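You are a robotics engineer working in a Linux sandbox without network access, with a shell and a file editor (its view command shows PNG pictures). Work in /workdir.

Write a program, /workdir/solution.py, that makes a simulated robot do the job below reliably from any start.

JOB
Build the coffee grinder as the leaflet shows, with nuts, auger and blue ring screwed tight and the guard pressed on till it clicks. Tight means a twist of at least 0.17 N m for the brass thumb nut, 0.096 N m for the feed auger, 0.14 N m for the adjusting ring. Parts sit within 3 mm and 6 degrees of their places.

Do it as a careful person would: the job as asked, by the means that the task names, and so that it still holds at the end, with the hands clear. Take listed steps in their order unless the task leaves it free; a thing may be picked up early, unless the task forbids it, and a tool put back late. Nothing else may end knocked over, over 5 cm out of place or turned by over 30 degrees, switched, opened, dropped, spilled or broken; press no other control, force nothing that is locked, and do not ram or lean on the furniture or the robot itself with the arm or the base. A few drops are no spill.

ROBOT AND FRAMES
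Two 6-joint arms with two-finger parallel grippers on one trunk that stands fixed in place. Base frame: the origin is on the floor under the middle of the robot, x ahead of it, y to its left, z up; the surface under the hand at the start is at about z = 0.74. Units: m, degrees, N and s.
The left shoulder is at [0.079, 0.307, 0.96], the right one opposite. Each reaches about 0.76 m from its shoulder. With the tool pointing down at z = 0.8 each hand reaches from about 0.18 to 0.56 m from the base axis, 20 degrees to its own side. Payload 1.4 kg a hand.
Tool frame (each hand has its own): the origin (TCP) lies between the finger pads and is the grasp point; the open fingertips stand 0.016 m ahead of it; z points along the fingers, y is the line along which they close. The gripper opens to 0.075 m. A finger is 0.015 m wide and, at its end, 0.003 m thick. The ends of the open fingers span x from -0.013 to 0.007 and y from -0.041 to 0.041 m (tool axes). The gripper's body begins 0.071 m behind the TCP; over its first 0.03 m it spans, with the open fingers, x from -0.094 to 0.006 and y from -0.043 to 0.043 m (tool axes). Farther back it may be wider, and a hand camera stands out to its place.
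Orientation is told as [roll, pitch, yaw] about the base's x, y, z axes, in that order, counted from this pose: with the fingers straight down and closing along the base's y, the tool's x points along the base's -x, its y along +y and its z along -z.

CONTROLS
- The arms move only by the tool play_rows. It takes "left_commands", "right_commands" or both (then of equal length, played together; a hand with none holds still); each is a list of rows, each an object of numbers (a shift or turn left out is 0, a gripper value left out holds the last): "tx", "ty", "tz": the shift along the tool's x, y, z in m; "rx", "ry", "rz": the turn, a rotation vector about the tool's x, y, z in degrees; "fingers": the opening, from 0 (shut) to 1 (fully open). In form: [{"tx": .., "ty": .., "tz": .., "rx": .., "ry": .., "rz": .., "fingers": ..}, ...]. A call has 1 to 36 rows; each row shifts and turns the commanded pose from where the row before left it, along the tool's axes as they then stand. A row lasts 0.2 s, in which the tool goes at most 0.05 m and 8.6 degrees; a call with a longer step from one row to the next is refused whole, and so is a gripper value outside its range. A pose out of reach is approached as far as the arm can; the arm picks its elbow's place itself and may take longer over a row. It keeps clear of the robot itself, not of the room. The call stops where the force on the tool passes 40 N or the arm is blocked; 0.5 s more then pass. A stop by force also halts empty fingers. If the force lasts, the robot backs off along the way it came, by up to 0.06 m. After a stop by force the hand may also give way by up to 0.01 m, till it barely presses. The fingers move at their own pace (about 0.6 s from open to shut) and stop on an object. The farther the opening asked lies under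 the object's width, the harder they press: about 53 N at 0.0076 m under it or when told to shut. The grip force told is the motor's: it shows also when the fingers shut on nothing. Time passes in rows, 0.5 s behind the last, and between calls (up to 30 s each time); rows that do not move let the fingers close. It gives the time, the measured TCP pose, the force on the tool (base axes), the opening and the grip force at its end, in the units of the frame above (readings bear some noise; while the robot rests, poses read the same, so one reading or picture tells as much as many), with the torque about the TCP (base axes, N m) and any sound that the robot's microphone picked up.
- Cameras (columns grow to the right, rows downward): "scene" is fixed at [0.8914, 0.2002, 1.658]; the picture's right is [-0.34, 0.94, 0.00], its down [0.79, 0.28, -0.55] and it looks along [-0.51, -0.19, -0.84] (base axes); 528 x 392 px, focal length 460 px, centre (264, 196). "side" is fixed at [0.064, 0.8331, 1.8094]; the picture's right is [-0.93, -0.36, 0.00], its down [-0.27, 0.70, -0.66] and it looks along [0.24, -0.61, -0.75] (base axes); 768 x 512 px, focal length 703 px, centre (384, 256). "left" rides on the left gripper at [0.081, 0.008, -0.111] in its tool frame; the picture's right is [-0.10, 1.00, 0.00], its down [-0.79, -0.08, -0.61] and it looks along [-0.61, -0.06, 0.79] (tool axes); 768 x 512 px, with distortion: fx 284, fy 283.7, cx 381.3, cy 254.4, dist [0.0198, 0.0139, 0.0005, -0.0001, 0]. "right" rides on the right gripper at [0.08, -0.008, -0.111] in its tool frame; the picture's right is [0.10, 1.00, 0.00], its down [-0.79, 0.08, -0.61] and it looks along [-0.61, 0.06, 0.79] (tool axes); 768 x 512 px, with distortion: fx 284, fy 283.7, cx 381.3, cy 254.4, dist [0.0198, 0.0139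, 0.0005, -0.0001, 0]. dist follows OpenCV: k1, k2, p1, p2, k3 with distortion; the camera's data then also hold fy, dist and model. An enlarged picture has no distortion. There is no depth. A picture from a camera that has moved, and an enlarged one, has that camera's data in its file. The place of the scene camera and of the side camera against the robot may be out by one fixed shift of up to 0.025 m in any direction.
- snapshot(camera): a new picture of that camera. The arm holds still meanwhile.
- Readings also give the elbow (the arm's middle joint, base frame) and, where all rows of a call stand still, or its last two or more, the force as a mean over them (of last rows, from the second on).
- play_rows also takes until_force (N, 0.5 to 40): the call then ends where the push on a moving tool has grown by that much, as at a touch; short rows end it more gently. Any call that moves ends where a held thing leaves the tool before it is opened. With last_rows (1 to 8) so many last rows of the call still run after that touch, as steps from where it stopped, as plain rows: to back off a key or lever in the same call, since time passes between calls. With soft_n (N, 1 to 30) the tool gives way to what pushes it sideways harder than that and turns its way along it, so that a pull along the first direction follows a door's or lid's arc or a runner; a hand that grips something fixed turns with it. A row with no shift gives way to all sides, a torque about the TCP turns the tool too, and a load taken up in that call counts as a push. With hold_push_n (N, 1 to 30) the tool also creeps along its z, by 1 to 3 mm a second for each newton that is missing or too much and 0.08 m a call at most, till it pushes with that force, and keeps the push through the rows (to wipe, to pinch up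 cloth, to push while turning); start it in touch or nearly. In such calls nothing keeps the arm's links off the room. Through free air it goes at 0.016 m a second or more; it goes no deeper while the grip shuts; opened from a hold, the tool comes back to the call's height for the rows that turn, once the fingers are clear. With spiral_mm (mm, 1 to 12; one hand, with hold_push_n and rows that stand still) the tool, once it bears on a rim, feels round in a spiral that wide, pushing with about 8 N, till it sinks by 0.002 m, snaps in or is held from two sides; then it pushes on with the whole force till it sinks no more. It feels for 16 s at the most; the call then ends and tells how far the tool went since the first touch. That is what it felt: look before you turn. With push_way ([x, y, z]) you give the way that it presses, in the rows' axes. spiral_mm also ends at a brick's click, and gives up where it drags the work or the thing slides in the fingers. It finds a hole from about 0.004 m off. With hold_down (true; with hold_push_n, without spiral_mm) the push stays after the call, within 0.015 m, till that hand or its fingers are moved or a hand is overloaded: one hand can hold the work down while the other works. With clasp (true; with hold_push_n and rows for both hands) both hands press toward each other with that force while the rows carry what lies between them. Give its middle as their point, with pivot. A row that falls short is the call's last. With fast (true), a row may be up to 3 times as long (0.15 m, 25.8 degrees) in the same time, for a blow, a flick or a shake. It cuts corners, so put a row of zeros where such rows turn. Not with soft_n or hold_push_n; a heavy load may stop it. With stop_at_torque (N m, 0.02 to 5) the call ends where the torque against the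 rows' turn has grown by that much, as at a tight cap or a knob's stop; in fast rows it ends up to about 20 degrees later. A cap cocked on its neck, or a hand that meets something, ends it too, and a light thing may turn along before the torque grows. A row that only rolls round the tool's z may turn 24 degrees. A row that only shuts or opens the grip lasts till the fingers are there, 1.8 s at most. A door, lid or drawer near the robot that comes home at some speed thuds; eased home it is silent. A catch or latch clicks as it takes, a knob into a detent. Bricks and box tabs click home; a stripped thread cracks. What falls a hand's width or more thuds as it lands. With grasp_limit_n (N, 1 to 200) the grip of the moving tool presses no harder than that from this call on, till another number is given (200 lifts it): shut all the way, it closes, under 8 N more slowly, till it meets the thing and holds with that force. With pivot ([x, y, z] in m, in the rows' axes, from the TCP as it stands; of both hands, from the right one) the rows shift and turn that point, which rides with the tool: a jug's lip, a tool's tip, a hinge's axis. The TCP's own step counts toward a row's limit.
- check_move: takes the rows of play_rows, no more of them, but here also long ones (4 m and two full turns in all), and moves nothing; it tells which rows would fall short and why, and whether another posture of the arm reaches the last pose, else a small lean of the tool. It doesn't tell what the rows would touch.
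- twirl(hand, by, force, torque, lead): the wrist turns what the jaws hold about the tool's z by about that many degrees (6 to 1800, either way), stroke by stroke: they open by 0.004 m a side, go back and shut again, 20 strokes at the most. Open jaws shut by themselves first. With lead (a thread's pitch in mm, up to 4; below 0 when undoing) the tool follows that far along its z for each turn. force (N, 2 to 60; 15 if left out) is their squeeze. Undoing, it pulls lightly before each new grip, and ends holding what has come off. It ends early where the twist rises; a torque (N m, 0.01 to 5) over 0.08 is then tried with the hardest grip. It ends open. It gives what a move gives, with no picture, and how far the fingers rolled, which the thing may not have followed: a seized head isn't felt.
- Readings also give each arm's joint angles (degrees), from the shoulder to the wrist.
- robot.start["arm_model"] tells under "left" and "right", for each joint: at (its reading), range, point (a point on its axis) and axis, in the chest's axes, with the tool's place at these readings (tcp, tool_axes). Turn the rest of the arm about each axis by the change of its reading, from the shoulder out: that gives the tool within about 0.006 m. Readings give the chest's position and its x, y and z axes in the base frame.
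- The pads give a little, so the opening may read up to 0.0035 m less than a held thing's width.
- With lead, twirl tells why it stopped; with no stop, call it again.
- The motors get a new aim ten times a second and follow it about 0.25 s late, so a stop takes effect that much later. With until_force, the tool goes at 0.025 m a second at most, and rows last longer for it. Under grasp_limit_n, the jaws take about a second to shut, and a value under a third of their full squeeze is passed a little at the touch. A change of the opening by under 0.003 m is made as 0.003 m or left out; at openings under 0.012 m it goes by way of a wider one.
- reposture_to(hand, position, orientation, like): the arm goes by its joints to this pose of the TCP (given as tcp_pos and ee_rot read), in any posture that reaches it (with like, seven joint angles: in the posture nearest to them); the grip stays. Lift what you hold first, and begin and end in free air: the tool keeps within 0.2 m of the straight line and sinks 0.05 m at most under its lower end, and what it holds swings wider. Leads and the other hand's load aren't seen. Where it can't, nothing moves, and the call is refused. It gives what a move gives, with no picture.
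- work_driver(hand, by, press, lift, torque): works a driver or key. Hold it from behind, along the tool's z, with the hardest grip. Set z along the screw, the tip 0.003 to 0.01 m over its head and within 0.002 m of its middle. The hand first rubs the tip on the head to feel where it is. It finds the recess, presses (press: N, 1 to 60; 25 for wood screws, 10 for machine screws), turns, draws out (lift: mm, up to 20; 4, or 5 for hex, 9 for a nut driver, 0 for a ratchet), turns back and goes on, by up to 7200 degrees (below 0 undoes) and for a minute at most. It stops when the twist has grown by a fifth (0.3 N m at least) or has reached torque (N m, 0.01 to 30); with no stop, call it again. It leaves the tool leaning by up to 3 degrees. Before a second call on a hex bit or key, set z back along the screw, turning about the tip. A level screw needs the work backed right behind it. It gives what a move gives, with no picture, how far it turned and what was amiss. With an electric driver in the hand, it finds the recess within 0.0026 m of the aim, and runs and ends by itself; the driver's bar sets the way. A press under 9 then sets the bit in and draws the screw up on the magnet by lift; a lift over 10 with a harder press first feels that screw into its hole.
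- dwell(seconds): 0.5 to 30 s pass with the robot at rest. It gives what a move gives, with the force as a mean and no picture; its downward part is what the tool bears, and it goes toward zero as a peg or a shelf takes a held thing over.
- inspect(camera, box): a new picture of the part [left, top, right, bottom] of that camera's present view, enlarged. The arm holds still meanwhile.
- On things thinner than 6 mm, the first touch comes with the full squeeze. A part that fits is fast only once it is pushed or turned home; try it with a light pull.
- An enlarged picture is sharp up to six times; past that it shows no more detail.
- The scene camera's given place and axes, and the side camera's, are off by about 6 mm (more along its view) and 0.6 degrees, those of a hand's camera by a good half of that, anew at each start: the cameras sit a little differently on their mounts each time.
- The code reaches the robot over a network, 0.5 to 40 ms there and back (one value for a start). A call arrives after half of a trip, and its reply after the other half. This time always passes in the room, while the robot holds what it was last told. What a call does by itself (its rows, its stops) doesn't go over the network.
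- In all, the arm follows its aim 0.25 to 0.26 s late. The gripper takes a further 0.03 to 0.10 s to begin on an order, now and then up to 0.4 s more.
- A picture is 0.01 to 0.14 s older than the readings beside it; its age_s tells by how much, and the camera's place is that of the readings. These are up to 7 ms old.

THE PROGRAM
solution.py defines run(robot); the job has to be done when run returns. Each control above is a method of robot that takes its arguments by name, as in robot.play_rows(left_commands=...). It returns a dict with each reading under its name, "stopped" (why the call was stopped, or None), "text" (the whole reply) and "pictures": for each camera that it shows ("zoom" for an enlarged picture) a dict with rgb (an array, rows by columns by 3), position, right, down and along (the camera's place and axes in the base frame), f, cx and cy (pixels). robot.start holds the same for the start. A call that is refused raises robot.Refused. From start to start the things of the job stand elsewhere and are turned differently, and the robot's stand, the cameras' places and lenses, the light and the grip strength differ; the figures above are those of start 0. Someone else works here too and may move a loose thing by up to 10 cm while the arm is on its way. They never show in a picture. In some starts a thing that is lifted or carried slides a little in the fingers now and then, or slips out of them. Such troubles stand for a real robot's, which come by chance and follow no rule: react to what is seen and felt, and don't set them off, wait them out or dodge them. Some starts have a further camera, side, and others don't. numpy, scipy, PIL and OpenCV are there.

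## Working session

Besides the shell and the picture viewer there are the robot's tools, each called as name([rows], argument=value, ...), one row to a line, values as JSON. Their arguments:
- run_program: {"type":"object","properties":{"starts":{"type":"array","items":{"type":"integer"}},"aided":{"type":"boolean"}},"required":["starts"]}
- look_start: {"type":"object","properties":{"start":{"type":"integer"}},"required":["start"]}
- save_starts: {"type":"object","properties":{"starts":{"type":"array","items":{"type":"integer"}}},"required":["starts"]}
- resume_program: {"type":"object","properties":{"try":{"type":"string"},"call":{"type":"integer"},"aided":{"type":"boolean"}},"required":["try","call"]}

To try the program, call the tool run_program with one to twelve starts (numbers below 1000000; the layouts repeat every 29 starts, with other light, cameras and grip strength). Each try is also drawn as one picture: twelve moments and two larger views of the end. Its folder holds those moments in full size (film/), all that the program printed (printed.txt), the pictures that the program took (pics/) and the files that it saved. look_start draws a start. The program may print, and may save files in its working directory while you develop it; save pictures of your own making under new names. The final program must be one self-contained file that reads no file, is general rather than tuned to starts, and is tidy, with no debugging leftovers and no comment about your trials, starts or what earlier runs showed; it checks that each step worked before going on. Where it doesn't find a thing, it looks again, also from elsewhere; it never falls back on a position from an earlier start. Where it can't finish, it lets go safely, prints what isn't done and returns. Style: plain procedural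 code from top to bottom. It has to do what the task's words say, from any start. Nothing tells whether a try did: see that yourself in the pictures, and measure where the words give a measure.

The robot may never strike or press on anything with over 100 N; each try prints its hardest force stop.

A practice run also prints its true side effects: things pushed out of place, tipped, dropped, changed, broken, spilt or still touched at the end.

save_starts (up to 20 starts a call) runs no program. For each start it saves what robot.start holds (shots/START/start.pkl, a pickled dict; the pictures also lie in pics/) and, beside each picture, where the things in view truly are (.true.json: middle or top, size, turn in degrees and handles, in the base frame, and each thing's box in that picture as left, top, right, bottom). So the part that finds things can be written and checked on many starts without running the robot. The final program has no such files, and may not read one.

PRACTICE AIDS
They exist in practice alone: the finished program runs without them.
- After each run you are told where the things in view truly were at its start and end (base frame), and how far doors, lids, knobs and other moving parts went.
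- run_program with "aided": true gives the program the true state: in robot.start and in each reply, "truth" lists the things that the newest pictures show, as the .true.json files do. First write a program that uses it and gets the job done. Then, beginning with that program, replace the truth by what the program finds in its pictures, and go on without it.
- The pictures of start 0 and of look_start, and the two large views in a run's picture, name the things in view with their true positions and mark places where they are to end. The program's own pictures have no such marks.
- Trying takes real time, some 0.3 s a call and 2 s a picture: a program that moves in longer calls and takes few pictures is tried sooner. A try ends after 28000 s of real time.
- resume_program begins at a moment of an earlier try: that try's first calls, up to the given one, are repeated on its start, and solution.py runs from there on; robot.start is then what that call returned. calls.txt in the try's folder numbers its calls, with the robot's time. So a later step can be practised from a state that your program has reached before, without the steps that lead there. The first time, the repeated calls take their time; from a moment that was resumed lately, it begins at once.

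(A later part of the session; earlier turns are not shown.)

run_program(starts=[88,90,91,95,97,99,100,101,106,108,109,112], aided=true)

```text
start 88: the program ran to its end; ended at 1506 s after 948 calls; force stops 0; side effects: none; picture: runs/028_start88/film.png
truly, at the start (base frame, m): grinder base middle [0.568, 0.041, 0.779], turned 82.0 degrees; drive gear middle [0.439, 0.448, 0.757], turned 49.0 degrees; grinding chamber middle [0.621, 0.29, 0.772], turned -90.0 degrees; felt washer middle [0.531, 0.23, 0.757], turned -90.0 degrees; paddle wheel middle [0.521, 0.31, 0.759], turned -90.0 degrees; cone burr middle [0.579, 0.471, 0.754], turned 89.0 degrees; short spring middle [0.472, -0.179, 0.755], turned 128.0 degrees; short spring middle [0.432, -0.34, 0.755], turned -64.0 degrees; short spring middle [0.684, -0.33, 0.755], turned -86.0 degrees; burr carrier middle [0.64, -0.144, 0.759], turned -88.0 degrees; ring burr middle [0.526, 0.405, 0.76], turned -90.0 degrees; hopper gasket middle [0.597, -0.23, 0.753], turned -67.0 degrees; brass thumb nut middle [0.491, -0.261, 0.755], turned 118.0 degrees; brass thumb nut middle [0.441, -0.23, 0.756], turned -5.0 degrees; feed auger middle [0.413, 0.167, 0.749], turned -3.0 degrees; adjusting ring middle [0.52, -0.143, 0.756], turned -88.0 degrees
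truly, at the end (base frame, m): grinder base middle [0.472, 0.072, 0.779], turned 90.0 degrees; drive gear middle [0.472, 0.073, 0.767], turned 16.0 degrees; grinding chamber middle [0.478, 0.072, 0.792], turned 90.0 degrees; felt washer middle [0.534, 0.23, 0.757], turned -90.0 degrees; paddle wheel middle [0.523, 0.31, 0.759], turned -90.0 degrees; cone burr middle [0.58, 0.472, 0.754], turned 91.0 degrees; short spring middle [0.472, -0.179, 0.755], turned 128.0 degrees; short spring middle [0.432, -0.34, 0.755], turned -64.0 degrees; short spring middle [0.684, -0.33, 0.755], turned -86.0 degrees; burr carrier middle [0.64, -0.144, 0.759], turned -88.0 degrees; ring burr middle [0.528, 0.405, 0.76], turned -90.0 degrees; hopper gasket middle [0.597, -0.23, 0.753], turned -67.0 degrees; brass thumb nut middle [0.472, 0.14, 0.779], turned 173.0 degrees; brass thumb nut middle [0.472, 0.004, 0.779], turned 11.0 degrees; feed auger middle [0.422, 0.215, 0.759], turned 8.0 degrees; adjusting ring middle [0.52, -0.143, 0.756], turned -88.0 degrees
485 FAILED the base isn't where it was @ two_views<sight_seated<screw<fit_part
Trying again: the base isn't where it was
531 SEARCH grinder base finger guard [ 591 -303  760] t0 r0.77; burr carrier [ 622 -135  759] t0 r0.59;
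573 SEARCH brass thumb nut brass thumb nut [ 638 -123  758] t51 r0.18; finger guard [ 590 -304  761] t0 r0.69;
619 SEARCH brass thumb nut finger guard [ 590 -304  761] t0 r0.71; burr carrier [ 623 -134  758] t0 r0.60;
661 SEARCH brass thumb nut brass thumb nut [510 413 754] t14 r0.19; finger guard [ 590 -304  761] t0 r0.71;
707 SEARCH brass thumb nut finger guard [ 591 -305  760] t0 r0.71; burr carrier [ 622 -134  759] t0 r0.59;
753 SEARCH brass thumb nut brass thumb nut [613 615 749] t54 r0.28; finger guard [ 590 -303  760] t0 r0.75;
757 FAILED no hand can bring the brass thumb nut to its place @ fetch<fit_part
Trying again: no hand can bring the brass thumb nut to its place
806 SEARCH brass thumb nut finger guard [ 590 -303  760] t0 r0.73; burr carrier [ 622 -134  758] t0 r0.58;
852 SEARCH brass thumb nut brass thumb nut [595 513 750] t48 r0.37; finger guard [ 591 -304  759] t0 r0.68;
898 SEARCH brass thumb nut finger guard [ 590 -303  760] t0 r0.69; burr carrier [ 623 -134  758] t0 r0.57;
944 SEARCH brass thumb nut brass thumb nut [595 513 750] t46 r0.30; finger guard [ 591 -304  760] t0 r0.69;
948 FAILED no hand can bring the brass thumb nut to its place @ fetch<fit_part
Trying again: no hand can bring the brass thumb nut to its place
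948 GAVE UP [3, 3]
948 cpu 260 rss 269

start 90: the program ran to its end; ended at 1745 s after 1144 calls; force stops 0; side effects: none; picture: runs/028_start90/film.png
truly, at the start (base frame, m): grinder base middle [0.51, -0.004, 0.779], turned -134.0 degrees; drive gear middle [0.371, 0.196, 0.757], turned 48.0 degrees; grinding chamber middle [0.593, 0.246, 0.772], turned -93.0 degrees; felt washer middle [0.499, 0.191, 0.757], turned -93.0 degrees; paddle wheel middle [0.493, 0.271, 0.759], turned -93.0 degrees; cone burr middle [0.389, 0.318, 0.757], turned 24.0 degrees; short spring middle [0.335, -0.414, 0.745], turned -64.0 degrees; short spring middle [0.516, -0.393, 0.755], turned 143.0 degrees; short spring middle [0.337, -0.172, 0.745], turned -90.0 degrees; burr carrier middle [0.586, -0.2, 0.759], turned -90.0 degrees; ring burr middle [0.503, 0.366, 0.76], turned -93.0 degrees; hopper gasket middle [0.486, -0.285, 0.753], turned 114.0 degrees; brass thumb nut middle [0.417, -0.276, 0.755], turned -134.0 degrees; brass thumb nut middle [0.619, -0.399, 0.755], turned -82.0 degrees; feed auger middle [0.599, 0.395, 0.759], turned 23.0 degrees; adjusting ring middle [0.466, -0.195, 0.756], turned -90.0 degrees
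truly, at the end (base frame, m): grinder base middle [0.398, 0.013, 0.779], turned -129.0 degrees; drive gear middle [0.398, 0.013, 0.767], turned 2.0 degrees; grinding chamber middle [0.394, 0.017, 0.792], turned -129.0 degrees; felt washer middle [0.398, 0.014, 0.778], turned -121.0 degrees; paddle wheel middle [0.398, 0.013, 0.785], turned -133.0 degrees; cone burr middle [0.398, 0.013, 0.798], turned -20.0 degrees; short spring middle [0.362, 0.0, 0.801], turned 92.0 degrees; short spring middle [0.427, -0.01, 0.801], turned -158.0 degrees; short spring middle [0.403, 0.051, 0.801], turned -85.0 degrees; burr carrier middle [0.395, 0.023, 0.804], turned 19.0 degrees; ring burr middle [0.398, 0.013, 0.807], turned -119.0 degrees; hopper gasket middle [0.397, 0.014, 0.827], turned 179.0 degrees; brass thumb nut middle [0.356, -0.04, 0.779], turned -137.0 degrees; brass thumb nut middle [0.44, 0.066, 0.779], turned -37.0 degrees; feed auger middle [0.398, 0.013, 0.818], turned -14.0 degrees; adjusting ring middle [0.398, 0.014, 0.819], turned -37.0 degrees
87 FAILED the left arm stopped: stopped in row 3 (left hand): the held thing left the tool; the commanded pose @ send<follow<rise<take<fetch<fit_part
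Trying again: the left arm stopped: stopped in row 3 (left hand): the held thing left the tool; the commanded pose is now the measured one
611 SEARCH feed auger finger guard [ 608 -285  759] t0 r0.54; burr carrier [ 601 -183  758] t0 r0.50;
751 FAILED no hand can bring the short spring to its place @ fetch<fit_part
Trying again: no hand can bring the short spring to its place
840 FAILED the fingers missed the short spring @ take<stage<fetch<fit_part
Trying again: the fingers missed the short spring
The grinder is built.
1144 cpu 248 rss 276

start 91: the program ran to its end; ended at 1775 s after 1226 calls; force stops 0; side effects: none; picture: runs/028_start91/film.png
truly, at the start (base frame, m): grinder base middle [0.5, 0.062, 0.779], turned -5.0 degrees; drive gear middle [0.371, 0.343, 0.757], turned 109.0 degrees; grinding chamber middle [0.586, 0.291, 0.772], turned -91.0 degrees; felt washer middle [0.494, 0.232, 0.757], turned -91.0 degrees; paddle wheel middle [0.486, 0.313, 0.759], turned -91.0 degrees; cone burr middle [0.57, 0.432, 0.757], turned 44.0 degrees; short spring middle [0.336, -0.104, 0.747], turned -20.0 degrees; short spring middle [0.334, -0.313, 0.745], turned 112.0 degrees; short spring middle [0.388, -0.272, 0.755], turned 123.0 degrees; burr carrier middle [0.586, -0.15, 0.759], turned -90.0 degrees; ring burr middle [0.493, 0.408, 0.76], turned -91.0 degrees; hopper gasket middle [0.486, -0.236, 0.753], turned 84.0 degrees; brass thumb nut middle [0.36, -0.348, 0.755], turned 114.0 degrees; brass thumb nut middle [0.389, -0.139, 0.755], turned 110.0 degrees; feed auger middle [0.434, 0.444, 0.759], turned -177.0 degrees; adjusting ring middle [0.48, -0.113, 0.756], turned 103.0 degrees
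truly, at the end (base frame, m): grinder base middle [0.41, 0.05, 0.779], turned -7.0 degrees; grinding chamber middle [0.409, 0.045, 0.792], turned -8.0 degrees; felt washer middle [0.41, 0.05, 0.778], turned -126.0 degrees; paddle wheel middle [0.41, 0.05, 0.785], turned -130.0 degrees; cone burr middle [0.41, 0.05, 0.798], turned -21.0 degrees; short spring middle [0.415, 0.088, 0.801], turned 37.0 degrees; short spring middle [0.44, 0.027, 0.801], turned -173.0 degrees; short spring middle [0.375, 0.036, 0.801], turned 165.0 degrees; burr carrier middle [0.411, 0.06, 0.806], turned -8.0 degrees; ring burr middle [0.41, 0.051, 0.81], turned -144.0 degrees; hopper gasket middle [0.41, 0.051, 0.83], turned 122.0 degrees; brass thumb nut middle [0.343, 0.058, 0.779], turned 152.0 degrees; brass thumb nut middle [0.478, 0.041, 0.779], turned 103.0 degrees; feed auger middle [0.41, 0.05, 0.818], turned 121.0 degrees; adjusting ring middle [0.41, 0.05, 0.822], turned 120.0 degrees; finger guard middle [0.41, 0.05, 0.842], turned -64.0 degrees
815 SEARCH short spring finger guard [ 571 -302  760] t0 r0.64; burr carrier [ 579 -139  758] t0 r0.58;
1115 FAILED the right arm stopped: stopped in row 7 (right hand): the held thing left the tool; the commanded po @ send<follow<travel<descend_to<put_on<fit_part
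Trying again: the right arm stopped: stopped in row 7 (right hand): the held thing left the tool; the commanded pose is now the measured one
1166 SEARCH finger guard finger guard [ 557 -203  761] t0 r0.65;
The grinder is built.
1226 cpu 252 rss 294

start 95: the program ran to its end; ended at 843 s after 538 calls; force stops 0; side effects: none; picture: runs/028_start95/film.png
truly, at the start (base frame, m): grinder base middle [0.452, 0.056, 0.779], turned -1.0 degrees; drive gear middle [0.364, 0.177, 0.756], turned -175.0 degrees; grinding chamber middle [0.532, 0.285, 0.772], turned -89.0 degrees; felt washer middle [0.442, 0.224, 0.757], turned -89.0 degrees; paddle wheel middle [0.431, 0.304, 0.759], turned -89.0 degrees; cone burr middle [0.36, 0.449, 0.757], turned 177.0 degrees; short spring middle [0.5, -0.336, 0.755], turned 178.0 degrees; short spring middle [0.343, -0.272, 0.755], turned 88.0 degrees; short spring middle [0.291, -0.235, 0.755], turned -77.0 degrees; burr carrier middle [0.541, -0.158, 0.759], turned -101.0 degrees; ring burr middle [0.404, 0.368, 0.76], turned 5.0 degrees; hopper gasket middle [0.406, -0.223, 0.753], turned -101.0 degrees; brass thumb nut middle [0.398, -0.341, 0.755], turned -140.0 degrees; brass thumb nut middle [0.287, -0.096, 0.747], turned -31.0 degrees; feed auger middle [0.291, 0.24, 0.749], turned -100.0 degrees; adjusting ring middle [0.439, -0.124, 0.756], turned -23.0 degrees
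truly, at the end (base frame, m): grinder base middle [0.452, 0.056, 0.779], turned -1.0 degrees; drive gear middle [0.452, 0.055, 0.767], turned -146.0 degrees; grinding chamber middle [0.452, 0.05, 0.792], turned -1.0 degrees; felt washer middle [0.452, 0.056, 0.778], turned -109.0 degrees; paddle wheel middle [0.451, 0.056, 0.785], turned -121.0 degrees; cone burr middle [0.452, 0.055, 0.798], turned 113.0 degrees; short spring middle [0.5, -0.336, 0.755], turned 178.0 degrees; short spring middle [0.343, -0.272, 0.755], turned 88.0 degrees; short spring middle [0.291, -0.235, 0.755], turned -77.0 degrees; burr carrier middle [0.541, -0.158, 0.759], turned -101.0 degrees; ring burr middle [0.404, 0.368, 0.76], turned 5.0 degrees; hopper gasket middle [0.406, -0.223, 0.753], turned -101.0 degrees; brass thumb nut middle [0.384, 0.057, 0.779], turned -114.0 degrees; brass thumb nut middle [0.52, 0.055, 0.779], turned 3.0 degrees; feed auger middle [0.291, 0.24, 0.749], turned -100.0 degrees; adjusting ring middle [0.439, -0.124, 0.756], turned -23.0 degrees
518 FAILED the right arm stopped: out of reach @ send<follow<travel<descend_to<take<stage<fetch<fit_part
Trying again: the right arm stopped: out of reach
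528 FAILED the right arm stopped: out of reach @ send<follow<travel<descend_to<take<stage<fetch<fit_part
Trying again: the right arm stopped: out of reach
538 FAILED the right arm stopped: out of reach @ send<follow<travel<descend_to<take<stage<fetch<fit_part
Trying again: the right arm stopped: out of reach
538 GAVE UP [3, 3]
538 cpu 111 rss 268

start 97: the program ran to its end; ended at 1767 s after 1279 calls; force stops 0; side effects: none; picture: runs/028_start97/film.png
truly, at the start (base frame, m): grinder base middle [0.619, -0.02, 0.779], turned 173.0 degrees; drive gear middle [0.414, 0.129, 0.757], turned -163.0 degrees; grinding chamber middle [0.632, 0.227, 0.772], turned -90.0 degrees; felt washer middle [0.541, 0.167, 0.757], turned -90.0 degrees; paddle wheel middle [0.531, 0.247, 0.759], turned -90.0 degrees; cone burr middle [0.45, 0.226, 0.757], turned -70.0 degrees; short spring middle [0.673, -0.377, 0.755], turned -57.0 degrees; short spring middle [0.436, -0.27, 0.755], turned 130.0 degrees; short spring middle [0.385, -0.322, 0.747], turned -101.0 degrees; burr carrier middle [0.622, -0.226, 0.759], turned -81.0 degrees; ring burr middle [0.528, 0.324, 0.76], turned 171.0 degrees; hopper gasket middle [0.528, -0.285, 0.753], turned -89.0 degrees; brass thumb nut middle [0.401, -0.374, 0.75], turned -106.0 degrees; brass thumb nut middle [0.417, -0.179, 0.755], turned -63.0 degrees; feed auger middle [0.426, 0.284, 0.759], turned -175.0 degrees; adjusting ring middle [0.527, -0.19, 0.756], turned -89.0 degrees
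truly, at the end (base frame, m): grinder base middle [0.446, -0.011, 0.779], turned -172.0 degrees; drive gear middle [0.445, -0.012, 0.767], turned -175.0 degrees; grinding chamber middle [0.444, -0.007, 0.792], turned -172.0 degrees; felt washer middle [0.446, -0.011, 0.778], turned -114.0 degrees; paddle wheel middle [0.446, -0.012, 0.785], turned -123.0 degrees; cone burr middle [0.445, -0.011, 0.798], turned -100.0 degrees; short spring middle [0.41, 0.003, 0.801], turned -23.0 degrees; short spring middle [0.451, -0.05, 0.801], turned 166.0 degrees; short spring middle [0.476, 0.012, 0.801], turned -79.0 degrees; burr carrier middle [0.453, -0.006, 0.806], turned -53.0 degrees; ring burr middle [0.445, -0.012, 0.81], turned 134.0 degrees; hopper gasket middle [0.445, -0.012, 0.83], turned -51.0 degrees; brass thumb nut middle [0.513, -0.002, 0.779], turned 159.0 degrees; brass thumb nut middle [0.378, -0.021, 0.779], turned -70.0 degrees; feed auger middle [0.446, -0.011, 0.818], turned 150.0 degrees; adjusting ring middle [0.445, -0.012, 0.822], turned -65.0 degrees
869 SEARCH short spring finger guard [ 647 -298  759] t0 r0.59; burr carrier [ 628 -213  758] t0 r0.62;
The grinder is built.
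1279 cpu 225 rss 277

start 99: the program ran to its end; ended at 2131 s after 1496 calls; force stops 0; side effects: none; picture: runs/028_start99/film.png
truly, at the start (base frame, m): grinder base middle [0.612, -0.039, 0.779], turned -16.0 degrees; drive gear middle [0.442, 0.134, 0.757], turned 83.0 degrees; grinding chamber middle [0.671, 0.19, 0.772], turned -90.0 degrees; felt washer middle [0.581, 0.13, 0.757], turned -90.0 degrees; paddle wheel middle [0.571, 0.21, 0.759], turned -90.0 degrees; cone burr middle [0.458, 0.251, 0.757], turned 152.0 degrees; short spring middle [0.501, -0.254, 0.755], turned 106.0 degrees; short spring middle [0.51, -0.389, 0.755], turned -137.0 degrees; short spring middle [0.535, -0.439, 0.755], turned 141.0 degrees; burr carrier middle [0.653, -0.259, 0.759], turned -11.0 degrees; ring burr middle [0.576, 0.305, 0.76], turned -90.0 degrees; hopper gasket middle [0.559, -0.33, 0.753], turned -91.0 degrees; brass thumb nut middle [0.432, -0.188, 0.75], turned -167.0 degrees; brass thumb nut middle [0.439, -0.379, 0.755], turned 123.0 degrees; feed auger middle [0.645, 0.328, 0.759], turned 117.0 degrees; adjusting ring middle [0.551, -0.198, 0.756], turned 70.0 degrees
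truly, at the end (base frame, m): grinder base middle [0.496, -0.06, 0.779], turned -30.0 degrees; drive gear middle [0.496, -0.06, 0.767], turned 32.0 degrees; grinding chamber middle [0.494, -0.064, 0.792], turned -30.0 degrees; felt washer middle [0.496, -0.06, 0.778], turned -114.0 degrees; paddle wheel middle [0.496, -0.06, 0.785], turned -118.0 degrees; cone burr middle [0.496, -0.06, 0.798], turned 118.0 degrees; short spring middle [0.459, -0.059, 0.801], turned -89.0 degrees; short spring middle [0.516, -0.092, 0.801], turned -176.0 degrees; burr carrier middle [0.643, -0.168, 0.757], turned -139.0 degrees; ring burr middle [0.636, -0.161, 0.759], turned 128.0 degrees; hopper gasket middle [0.692, -0.164, 0.764], turned -174.0 degrees; brass thumb nut middle [0.437, -0.027, 0.779], turned 79.0 degrees; brass thumb nut middle [0.555, -0.094, 0.779], turned 126.0 degrees; feed auger middle [0.496, -0.06, 0.818], turned 66.0 degrees; adjusting ring middle [0.636, -0.158, 0.771], turned -2.0 degrees; finger guard middle [0.481, -0.069, 0.822], turned -55.0 degrees
1212 FAILED the finger guard isn't on its place @ confirm<press<fit_part
Trying again: the finger guard isn't on its place
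1258 SEARCH finger guard finger guard [ 655 -140  753] t0 r0.15;
1304 SEARCH finger guard finger guard [ 635 -150  752] t0 r0.11;
1350 SEARCH finger guard finger guard [787 164 750] t0 r0.01;
1396 SEARCH finger guard finger guard [ 654 -139  753] t0 r0.08;
1442 SEARCH finger guard finger guard [776 455 753] t0 r0.01;
1446 FAILED no hand can bring the finger guard to its place @ fetch<fit_part
Trying again: no hand can bring the finger guard to its place
1492 SEARCH finger guard finger guard [738 635 752] t0 r0.24;
1496 FAILED no hand can bring the finger guard to its place @ fetch<fit_part
Trying again: no hand can bring the finger guard to its place
1496 GAVE UP [3, 3]
1496 cpu 282 rss 297

start 100: the program ran to its end; ended at 706 s after 454 calls; force stops 0; side effects: none; picture: runs/028_start100/film.png
truly, at the start (base frame, m): grinder base middle [0.464, 0.116, 0.779], turned 178.0 degrees; drive gear middle [0.351, 0.294, 0.757], turned 159.0 degrees; grinding chamber middle [0.545, 0.432, 0.772], turned -173.0 degrees; felt washer middle [0.432, 0.34, 0.757], turned -89.0 degrees; paddle wheel middle [0.42, 0.419, 0.759], turned -89.0 degrees; cone burr middle [0.299, 0.471, 0.757], turned 168.0 degrees; short spring middle [0.353, -0.218, 0.755], turned 166.0 degrees; short spring middle [0.347, 0.024, 0.745], turned 179.0 degrees; short spring middle [0.366, -0.184, 0.755], turned 149.0 degrees; burr carrier middle [0.536, -0.05, 0.759], turned -90.0 degrees; ring burr middle [0.422, 0.514, 0.76], turned -89.0 degrees; hopper gasket middle [0.416, -0.14, 0.753], turned -90.0 degrees; brass thumb nut middle [0.285, -0.116, 0.752], turned 63.0 degrees; brass thumb nut middle [0.306, 0.019, 0.75], turned 163.0 degrees; feed auger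 middle [0.547, 0.521, 0.759], turned 175.0 degrees; adjusting ring middle [0.424, -0.023, 0.756], turned 75.0 degrees
truly, at the end (base frame, m): grinder base middle [0.464, 0.116, 0.779], turned 177.0 degrees; drive gear middle [0.464, 0.116, 0.767], turned 134.0 degrees; grinding chamber middle [0.464, 0.121, 0.792], turned 177.0 degrees; felt washer middle [0.432, 0.34, 0.757], turned -89.0 degrees; paddle wheel middle [0.42, 0.419, 0.759], turned -89.0 degrees; cone burr middle [0.299, 0.471, 0.757], turned 168.0 degrees; short spring middle [0.353, -0.218, 0.755], turned 166.0 degrees; short spring middle [0.347, 0.024, 0.745], turned 179.0 degrees; short spring middle [0.366, -0.184, 0.755], turned 149.0 degrees; burr carrier middle [0.536, -0.05, 0.759], turned -90.0 degrees; ring burr middle [0.422, 0.514, 0.76], turned -89.0 degrees; hopper gasket middle [0.416, -0.14, 0.753], turned -90.0 degrees; brass thumb nut middle [0.285, -0.116, 0.752], turned 63.0 degrees; brass thumb nut middle [0.396, 0.119, 0.779], turned 153.0 degrees; feed auger middle [0.547, 0.521, 0.759], turned 175.0 degrees; adjusting ring middle [0.424, -0.023, 0.756], turned 75.0 degrees
92 SEARCH drive gear grinding chamber [542 419 772] t0 r0.64; finger guard [ 500 -198  759] t0 r0.62;
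212 FAILED the left arm stopped: stopped in row 3 (left hand): the held thing left the tool; the commanded pose @ send<follow<rise<take<fetch<fit_part
Trying again: the left arm stopped: stopped in row 3 (left hand): the held thing left the tool; the commanded pose is now the measured one
263 SEARCH brass thumb nut brass thumb nut [407 206 752] t91 r0.53; brass thumb nut [ 275 -118  751] t91 r0.51;
438 FAILED the right arm stopped: out of reach @ send<follow<travel<descend_to<take<stage<fetch<fit_part
Trying again: the right arm stopped: out of reach
446 FAILED the right arm stopped: out of reach @ send<follow<travel<descend_to<take<stage<fetch<fit_part
Trying again: the right arm stopped: out of reach
454 FAILED the right arm stopped: out of reach @ send<follow<travel<descend_to<take<stage<fetch<fit_part
Trying again: the right arm stopped: out of reach
454 GAVE UP [3, 4]
454 cpu 117 rss 259

start 101: the program ran to its end; ended at 1624 s after 1080 calls; force stops 0; side effects: none; picture: runs/028_start101/film.png
truly, at the start (base frame, m): grinder base middle [0.52, 0.092, 0.779], turned 173.0 degrees; drive gear middle [0.396, 0.342, 0.757], turned -77.0 degrees; grinding chamber middle [0.572, 0.34, 0.772], turned -90.0 degrees; felt washer middle [0.481, 0.28, 0.757], turned -90.0 degrees; paddle wheel middle [0.471, 0.36, 0.759], turned -90.0 degrees; cone burr middle [0.339, 0.231, 0.753], turned -85.0 degrees; short spring middle [0.612, -0.073, 0.755], turned 127.0 degrees; short spring middle [0.347, -0.15, 0.755], turned 51.0 degrees; short spring middle [0.423, -0.285, 0.755], turned 45.0 degrees; burr carrier middle [0.57, -0.136, 0.759], turned -170.0 degrees; ring burr middle [0.415, 0.445, 0.76], turned -105.0 degrees; hopper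 gasket middle [0.456, -0.178, 0.753], turned -3.0 degrees; brass thumb nut middle [0.402, -0.245, 0.755], turned -137.0 degrees; brass thumb nut middle [0.381, -0.054, 0.755], turned 125.0 degrees; feed auger middle [0.544, 0.526, 0.749], turned 179.0 degrees; adjusting ring middle [0.454, -0.101, 0.756], turned -92.0 degrees
truly, at the end (base frame, m): grinder base middle [0.407, 0.112, 0.779], turned -155.0 degrees; drive gear middle [0.407, 0.112, 0.767], turned -110.0 degrees; grinding chamber middle [0.405, 0.116, 0.792], turned -156.0 degrees; felt washer middle [0.407, 0.112, 0.778], turned -116.0 degrees; paddle wheel middle [0.407, 0.112, 0.785], turned -131.0 degrees; cone burr middle [0.407, 0.112, 0.798], turned -167.0 degrees; short spring middle [0.422, 0.077, 0.801], turned 174.0 degrees; short spring middle [0.429, 0.143, 0.801], turned 99.0 degrees; short spring middle [0.369, 0.116, 0.801], turned 84.0 degrees; burr carrier middle [0.411, 0.103, 0.806], turned -156.0 degrees; ring burr middle [0.406, 0.112, 0.81], turned -153.0 degrees; hopper gasket middle [0.406, 0.113, 0.83], turned 32.0 degrees; brass thumb nut middle [0.469, 0.141, 0.779], turned -74.0 degrees; brass thumb nut middle [0.345, 0.083, 0.779], turned 102.0 degrees; feed auger middle [0.407, 0.112, 0.818], turned 129.0 degrees; adjusting ring middle [0.407, 0.112, 0.822], turned -79.0 degrees
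The grinder is built.
1080 cpu 197 rss 268

start 106: the program ran to its end; ended at 1973 s after 1393 calls; force stops 0; side effects: none; picture: runs/028_start106/film.png
truly, at the start (base frame, m): grinder base middle [0.499, 0.118, 0.779], turned -13.0 degrees; drive gear middle [0.376, 0.502, 0.757], turned -107.0 degrees; grinding chamber middle [0.572, 0.34, 0.772], turned -90.0 degrees; felt washer middle [0.481, 0.28, 0.757], turned -90.0 degrees; paddle wheel middle [0.471, 0.36, 0.759], turned -90.0 degrees; cone burr middle [0.465, 0.248, 0.757], turned 138.0 degrees; short spring middle [0.34, -0.05, 0.747], turned -24.0 degrees; short spring middle [0.62, -0.289, 0.755], turned 158.0 degrees; short spring middle [0.414, -0.026, 0.745], turned 178.0 degrees; burr carrier middle [0.586, -0.1, 0.759], turned -90.0 degrees; ring burr middle [0.584, 0.464, 0.76], turned -44.0 degrees; hopper gasket middle [0.466, -0.19, 0.753], turned -90.0 degrees; brass thumb nut middle [0.35, -0.103, 0.755], turned 33.0 degrees; brass thumb nut middle [0.453, -0.305, 0.755], turned -113.0 degrees; feed auger middle [0.535, 0.521, 0.751], turned 1.0 degrees; adjusting ring middle [0.465, -0.072, 0.756], turned -87.0 degrees
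truly, at the end (base frame, m): grinder base middle [0.407, 0.102, 0.779], turned -11.0 degrees; drive gear middle [0.406, 0.102, 0.767], turned -173.0 degrees; grinding chamber middle [0.406, 0.097, 0.792], turned -11.0 degrees; felt washer middle [0.406, 0.102, 0.778], turned -99.0 degrees; paddle wheel middle [0.407, 0.102, 0.785], turned -130.0 degrees; cone burr middle [0.406, 0.101, 0.798], turned 63.0 degrees; short spring middle [0.414, 0.139, 0.801], turned 9.0 degrees; short spring middle [0.371, 0.09, 0.801], turned -159.0 degrees; short spring middle [0.436, 0.078, 0.801], turned -176.0 degrees; burr carrier middle [0.406, 0.114, 0.813], turned -6.0 degrees; ring burr middle [0.405, 0.105, 0.816], turned -90.0 degrees; hopper gasket middle [0.402, 0.103, 0.836], turned -13.0 degrees; brass thumb nut middle [0.474, 0.089, 0.779], turned 59.0 degrees; brass thumb nut middle [0.34, 0.114, 0.779], turned -86.0 degrees; feed auger middle [0.407, 0.102, 0.818], turned -109.0 degrees; adjusting ring middle [0.403, 0.104, 0.828], turned -71.0 degrees
1153 FAILED the left arm stopped: stopped in row 1 (right hand): the held thing left the tool; the commanded pos @ send<follow<travel<park<travel<descend_to<put_on<fit_part
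Trying again: the left arm stopped: stopped in row 1 (right hand): the held thing left the tool; the commanded pose is now the measured one
1261 FAILED the finger guard doesn't go onto its place @ enter<put_on<fit_part
Trying again: the finger guard doesn't go onto its place
1384 FAILED the finger guard doesn't go onto its place @ enter<put_on<fit_part
Trying again: the finger guard doesn't go onto its place
1393 GAVE UP [3, 3]
1393 cpu 272 rss 269

start 108: the program ran to its end; ended at 2224 s after 1589 calls; force stops 0; side effects: none; picture: runs/028_start108/film.png
truly, at the start (base frame, m): grinder base middle [0.546, 0.041, 0.779], turned 2.0 degrees; drive gear middle [0.397, 0.231, 0.757], turned -133.0 degrees; grinding chamber middle [0.645, 0.266, 0.772], turned -61.0 degrees; felt washer middle [0.531, 0.23, 0.757], turned -90.0 degrees; paddle wheel middle [0.521, 0.31, 0.759], turned -90.0 degrees; cone burr middle [0.494, 0.181, 0.754], turned 95.0 degrees; short spring middle [0.416, -0.339, 0.755], turned -180.0 degrees; short spring middle [0.456, -0.137, 0.755], turned -80.0 degrees; short spring middle [0.417, -0.096, 0.755], turned -129.0 degrees; burr carrier middle [0.636, -0.15, 0.759], turned -90.0 degrees; ring burr middle [0.6, 0.426, 0.76], turned 95.0 degrees; hopper gasket middle [0.516, -0.24, 0.753], turned -90.0 degrees; brass thumb nut middle [0.388, -0.249, 0.751], turned -28.0 degrees; brass thumb nut middle [0.524, -0.373, 0.752], turned 7.0 degrees; feed auger middle [0.382, 0.433, 0.749], turned -87.0 degrees; adjusting ring middle [0.512, -0.164, 0.756], turned -1.0 degrees
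truly, at the end (base frame, m): grinder base middle [0.448, 0.051, 0.779], turned 2.0 degrees; drive gear middle [0.447, 0.051, 0.767], turned -153.0 degrees; grinding chamber middle [0.447, 0.047, 0.792], turned 2.0 degrees; felt washer middle [0.447, 0.051, 0.778], turned -112.0 degrees; paddle wheel middle [0.448, 0.051, 0.785], turned -127.0 degrees; cone burr middle [0.448, 0.051, 0.798], turned 121.0 degrees; short spring middle [0.481, 0.034, 0.801], turned -137.0 degrees; short spring middle [0.445, 0.09, 0.801], turned -52.0 degrees; short spring middle [0.414, 0.031, 0.801], turned -105.0 degrees; burr carrier middle [0.348, -0.187, 0.751], turned 29.0 degrees; ring burr middle [0.352, -0.195, 0.755], turned 52.0 degrees; hopper gasket middle [0.447, 0.051, 0.794], turned -169.0 degrees; brass thumb nut middle [0.38, 0.048, 0.779], turned -18.0 degrees; brass thumb nut middle [0.516, 0.053, 0.779], turned 138.0 degrees; feed auger middle [0.448, 0.051, 0.818], turned -74.0 degrees; adjusting ring middle [0.353, -0.196, 0.767], turned 52.0 degrees
195 FAILED the right arm stopped: stopped in row 3 (right hand): the held thing left the tool; the commanded po @ send<follow<rise<take<stage<fetch<fit_part
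Trying again: the right arm stopped: stopped in row 3 (right hand): the held thing left the tool; the commanded pose is now the measured one
1044 SEARCH burr carrier finger guard [ 617 -293  760] t0 r0.54; burr carrier [ 585 -204  760] t0 r0.55;
1099 FAILED the right arm stopped: stopped in row 1 (left hand): the held thing left the tool; the commanded pos @ send<follow<travel<park<travel<descend_to<put_on<fit_part
Trying again: the right arm stopped: stopped in row 1 (left hand): the held thing left the tool; the commanded pose is now the measured one
1250 FAILED the hopper gasket isn't on its place @ confirm<put_on<fit_part
Trying again: the hopper gasket isn't on its place
1298 SEARCH hopper gasket hopper gasket [ 440 -186  751] t0 r0.23; finger guard [ 619 -291  759] t0 r0.52;
1331 FAILED the hopper gasket isn't on its place @ confirm<put_on<fit_part
Trying again: the hopper gasket isn't on its place
1379 SEARCH hopper gasket finger guard [ 617 -292  760] t0 r0.52;
1421 SEARCH hopper gasket finger guard [ 616 -291  761] t0 r0.45;
1463 SEARCH hopper gasket finger guard [ 619 -292  759] t0 r0.61;
1505 SEARCH hopper gasket finger guard [ 617 -292  761] t0 r0.55;
1547 SEARCH hopper gasket finger guard [ 616 -291  761] t0 r0.49;
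1589 SEARCH hopper gasket finger guard [ 617 -291  759] t0 r0.56;
1589 FAILED the hopper gasket isn't found @ locate<fetch<fit_part
Trying again: the hopper gasket isn't found
1589 GAVE UP [3, 5]
1589 cpu 284 rss 299

start 109: the program ran to its end; ended at 2023 s after 1461 calls; force stops 0; side effects: none; picture: runs/028_start109/film.png
truly, at the start (base frame, m): grinder base middle [0.578, 0.044, 0.779], turned -6.0 degrees; drive gear middle [0.455, 0.203, 0.757], turned -29.0 degrees; grinding chamber middle [0.666, 0.287, 0.772], turned -95.0 degrees; felt washer middle [0.57, 0.235, 0.757], turned -95.0 degrees; paddle wheel middle [0.568, 0.316, 0.759], turned -95.0 degrees; cone burr middle [0.434, 0.351, 0.754], turned -116.0 degrees; short spring middle [0.438, -0.149, 0.745], turned -90.0 degrees; short spring middle [0.518, -0.347, 0.755], turned 48.0 degrees; short spring middle [0.501, -0.255, 0.755], turned 161.0 degrees; burr carrier middle [0.688, -0.107, 0.759], turned -72.0 degrees; ring burr middle [0.499, 0.307, 0.76], turned -48.0 degrees; hopper gasket middle [0.638, -0.24, 0.753], turned 100.0 degrees; brass thumb nut middle [0.475, -0.309, 0.755], turned -117.0 degrees; brass thumb nut middle [0.721, -0.204, 0.755], turned 38.0 degrees; feed auger middle [0.486, 0.472, 0.759], turned 71.0 degrees; adjusting ring middle [0.558, -0.183, 0.756], turned -114.0 degrees
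truly, at the end (base frame, m): grinder base middle [0.504, 0.055, 0.779], turned -11.0 degrees; drive gear middle [0.504, 0.055, 0.767], turned -11.0 degrees; grinding chamber middle [0.503, 0.051, 0.792], turned -11.0 degrees; felt washer middle [0.504, 0.055, 0.778], turned -116.0 degrees; paddle wheel middle [0.504, 0.055, 0.785], turned -131.0 degrees; cone burr middle [0.504, 0.055, 0.798], turned 105.0 degrees; short spring middle [0.533, 0.03, 0.801], turned 116.0 degrees; short spring middle [0.469, 0.043, 0.801], turned 112.0 degrees; short spring middle [0.512, 0.092, 0.801], turned -146.0 degrees; burr carrier middle [0.512, 0.049, 0.806], turned -131.0 degrees; ring burr middle [0.505, 0.055, 0.81], turned -85.0 degrees; hopper gasket middle [0.455, -0.05, 0.745], turned 122.0 degrees; brass thumb nut middle [0.438, 0.068, 0.779], turned -98.0 degrees; brass thumb nut middle [0.571, 0.042, 0.78], turned 114.0 degrees; feed auger middle [0.504, 0.055, 0.818], turned 15.0 degrees; adjusting ring middle [0.504, 0.055, 0.822], turned -88.0 degrees
193 FAILED the left arm stopped: stopped in row 3 (left hand): the held thing left the tool; the commanded pose @ send<follow<rise<take<fetch<fit_part
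Trying again: the left arm stopped: stopped in row 3 (left hand): the held thing left the tool; the commanded pose is now the measured one
The grinder is built.
1461 cpu 227 rss 280

start 112: the program ran to its end; ended at 684 s after 497 calls; force stops 0; side effects: none; picture: runs/028_start112/film.png
truly, at the start (base frame, m): grinder base middle [0.491, 0.156, 0.779], turned -81.0 degrees; drive gear middle [0.322, 0.34, 0.757], turned 166.0 degrees; grinding chamber middle [0.524, 0.388, 0.772], turned -91.0 degrees; felt washer middle [0.432, 0.329, 0.757], turned -91.0 degrees; paddle wheel middle [0.423, 0.41, 0.759], turned -91.0 degrees; cone burr middle [0.344, 0.441, 0.764], turned -91.0 degrees; short spring middle [0.524, 0.022, 0.747], turned -68.0 degrees; short spring middle [0.441, -0.27, 0.747], turned -115.0 degrees; short spring middle [0.528, -0.271, 0.747], turned 32.0 degrees; burr carrier middle [0.503, -0.114, 0.759], turned -84.0 degrees; ring burr middle [0.381, 0.496, 0.76], turned 96.0 degrees; hopper gasket middle [0.408, -0.125, 0.753], turned 106.0 degrees; brass thumb nut middle [0.298, -0.001, 0.755], turned -129.0 degrees; brass thumb nut middle [0.313, -0.179, 0.755], turned 134.0 degrees; feed auger middle [0.286, 0.459, 0.751], turned -45.0 degrees; adjusting ring middle [0.403, -0.02, 0.756], turned 176.0 degrees
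truly, at the end (base frame, m): grinder base middle [0.403, 0.15, 0.779], turned -66.0 degrees; drive gear middle [0.403, 0.15, 0.767], turned 115.0 degrees; grinding chamber middle [0.398, 0.148, 0.792], turned -66.0 degrees; felt washer middle [0.432, 0.329, 0.757], turned -91.0 degrees; paddle wheel middle [0.423, 0.41, 0.759], turned -91.0 degrees; cone burr middle [0.344, 0.441, 0.764], turned -91.0 degrees; short spring middle [0.524, 0.022, 0.747], turned -68.0 degrees; short spring middle [0.441, -0.27, 0.747], turned -115.0 degrees; short spring middle [0.528, -0.271, 0.747], turned 32.0 degrees; burr carrier middle [0.503, -0.114, 0.759], turned -84.0 degrees; ring burr middle [0.381, 0.496, 0.76], turned 96.0 degrees; hopper gasket middle [0.408, -0.125, 0.753], turned 106.0 degrees; brass thumb nut middle [0.431, 0.088, 0.779], turned -119.0 degrees; brass thumb nut middle [0.312, -0.178, 0.755], turned 139.0 degrees; feed auger middle [0.286, 0.459, 0.751], turned -45.0 degrees; adjusting ring middle [0.403, -0.02, 0.756], turned 176.0 degrees
256 FAILED the base isn't where it was @ two_views<sight_seated<confirm<screw<fit_part
Trying again: the base isn't where it was
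302 SEARCH grinder base finger guard [ 450 -223  760] t0 r0.64; burr carrier [ 488 -118  758] t0 r0.61;
392 FAILED the brass thumb nut doesn't go onto its place @ enter<put_on<fit_part
Trying again: the brass thumb nut doesn't go onto its place
487 FAILED the brass thumb nut doesn't go onto its place @ enter<put_on<fit_part
Trying again: the brass thumb nut doesn't go onto its place
497 GAVE UP [3, 3]
497 cpu 99 rss 259
```

```bash
cd /workdir; ls; wc -l src/*; ls runs | tail -15
```

```text
dev
pics
runs
shots
solution.py
src
start0
tool_layouts.py
    49 src/00_head.py
    92 src/10_geom.py
   110 src/20_arm.py
   131 src/25_move.py
    53 src/30_cam.py
   168 src/32_solid.py
   106 src/34_fit.py
   100 src/36_parts.py
    97 src/40_calib.py
   354 src/42_find.py
   289 src/50_plan.py
   196 src/60_look.py
   296 src/70_work.py
   175 src/80_job.py
  2216 total
025_start82
026_start58
027_start65
028_start100
028_start101
028_start106
028_start108
028_start109
028_start112
028_start88
028_start90
028_start91
028_start95
028_start97
028_start99
```

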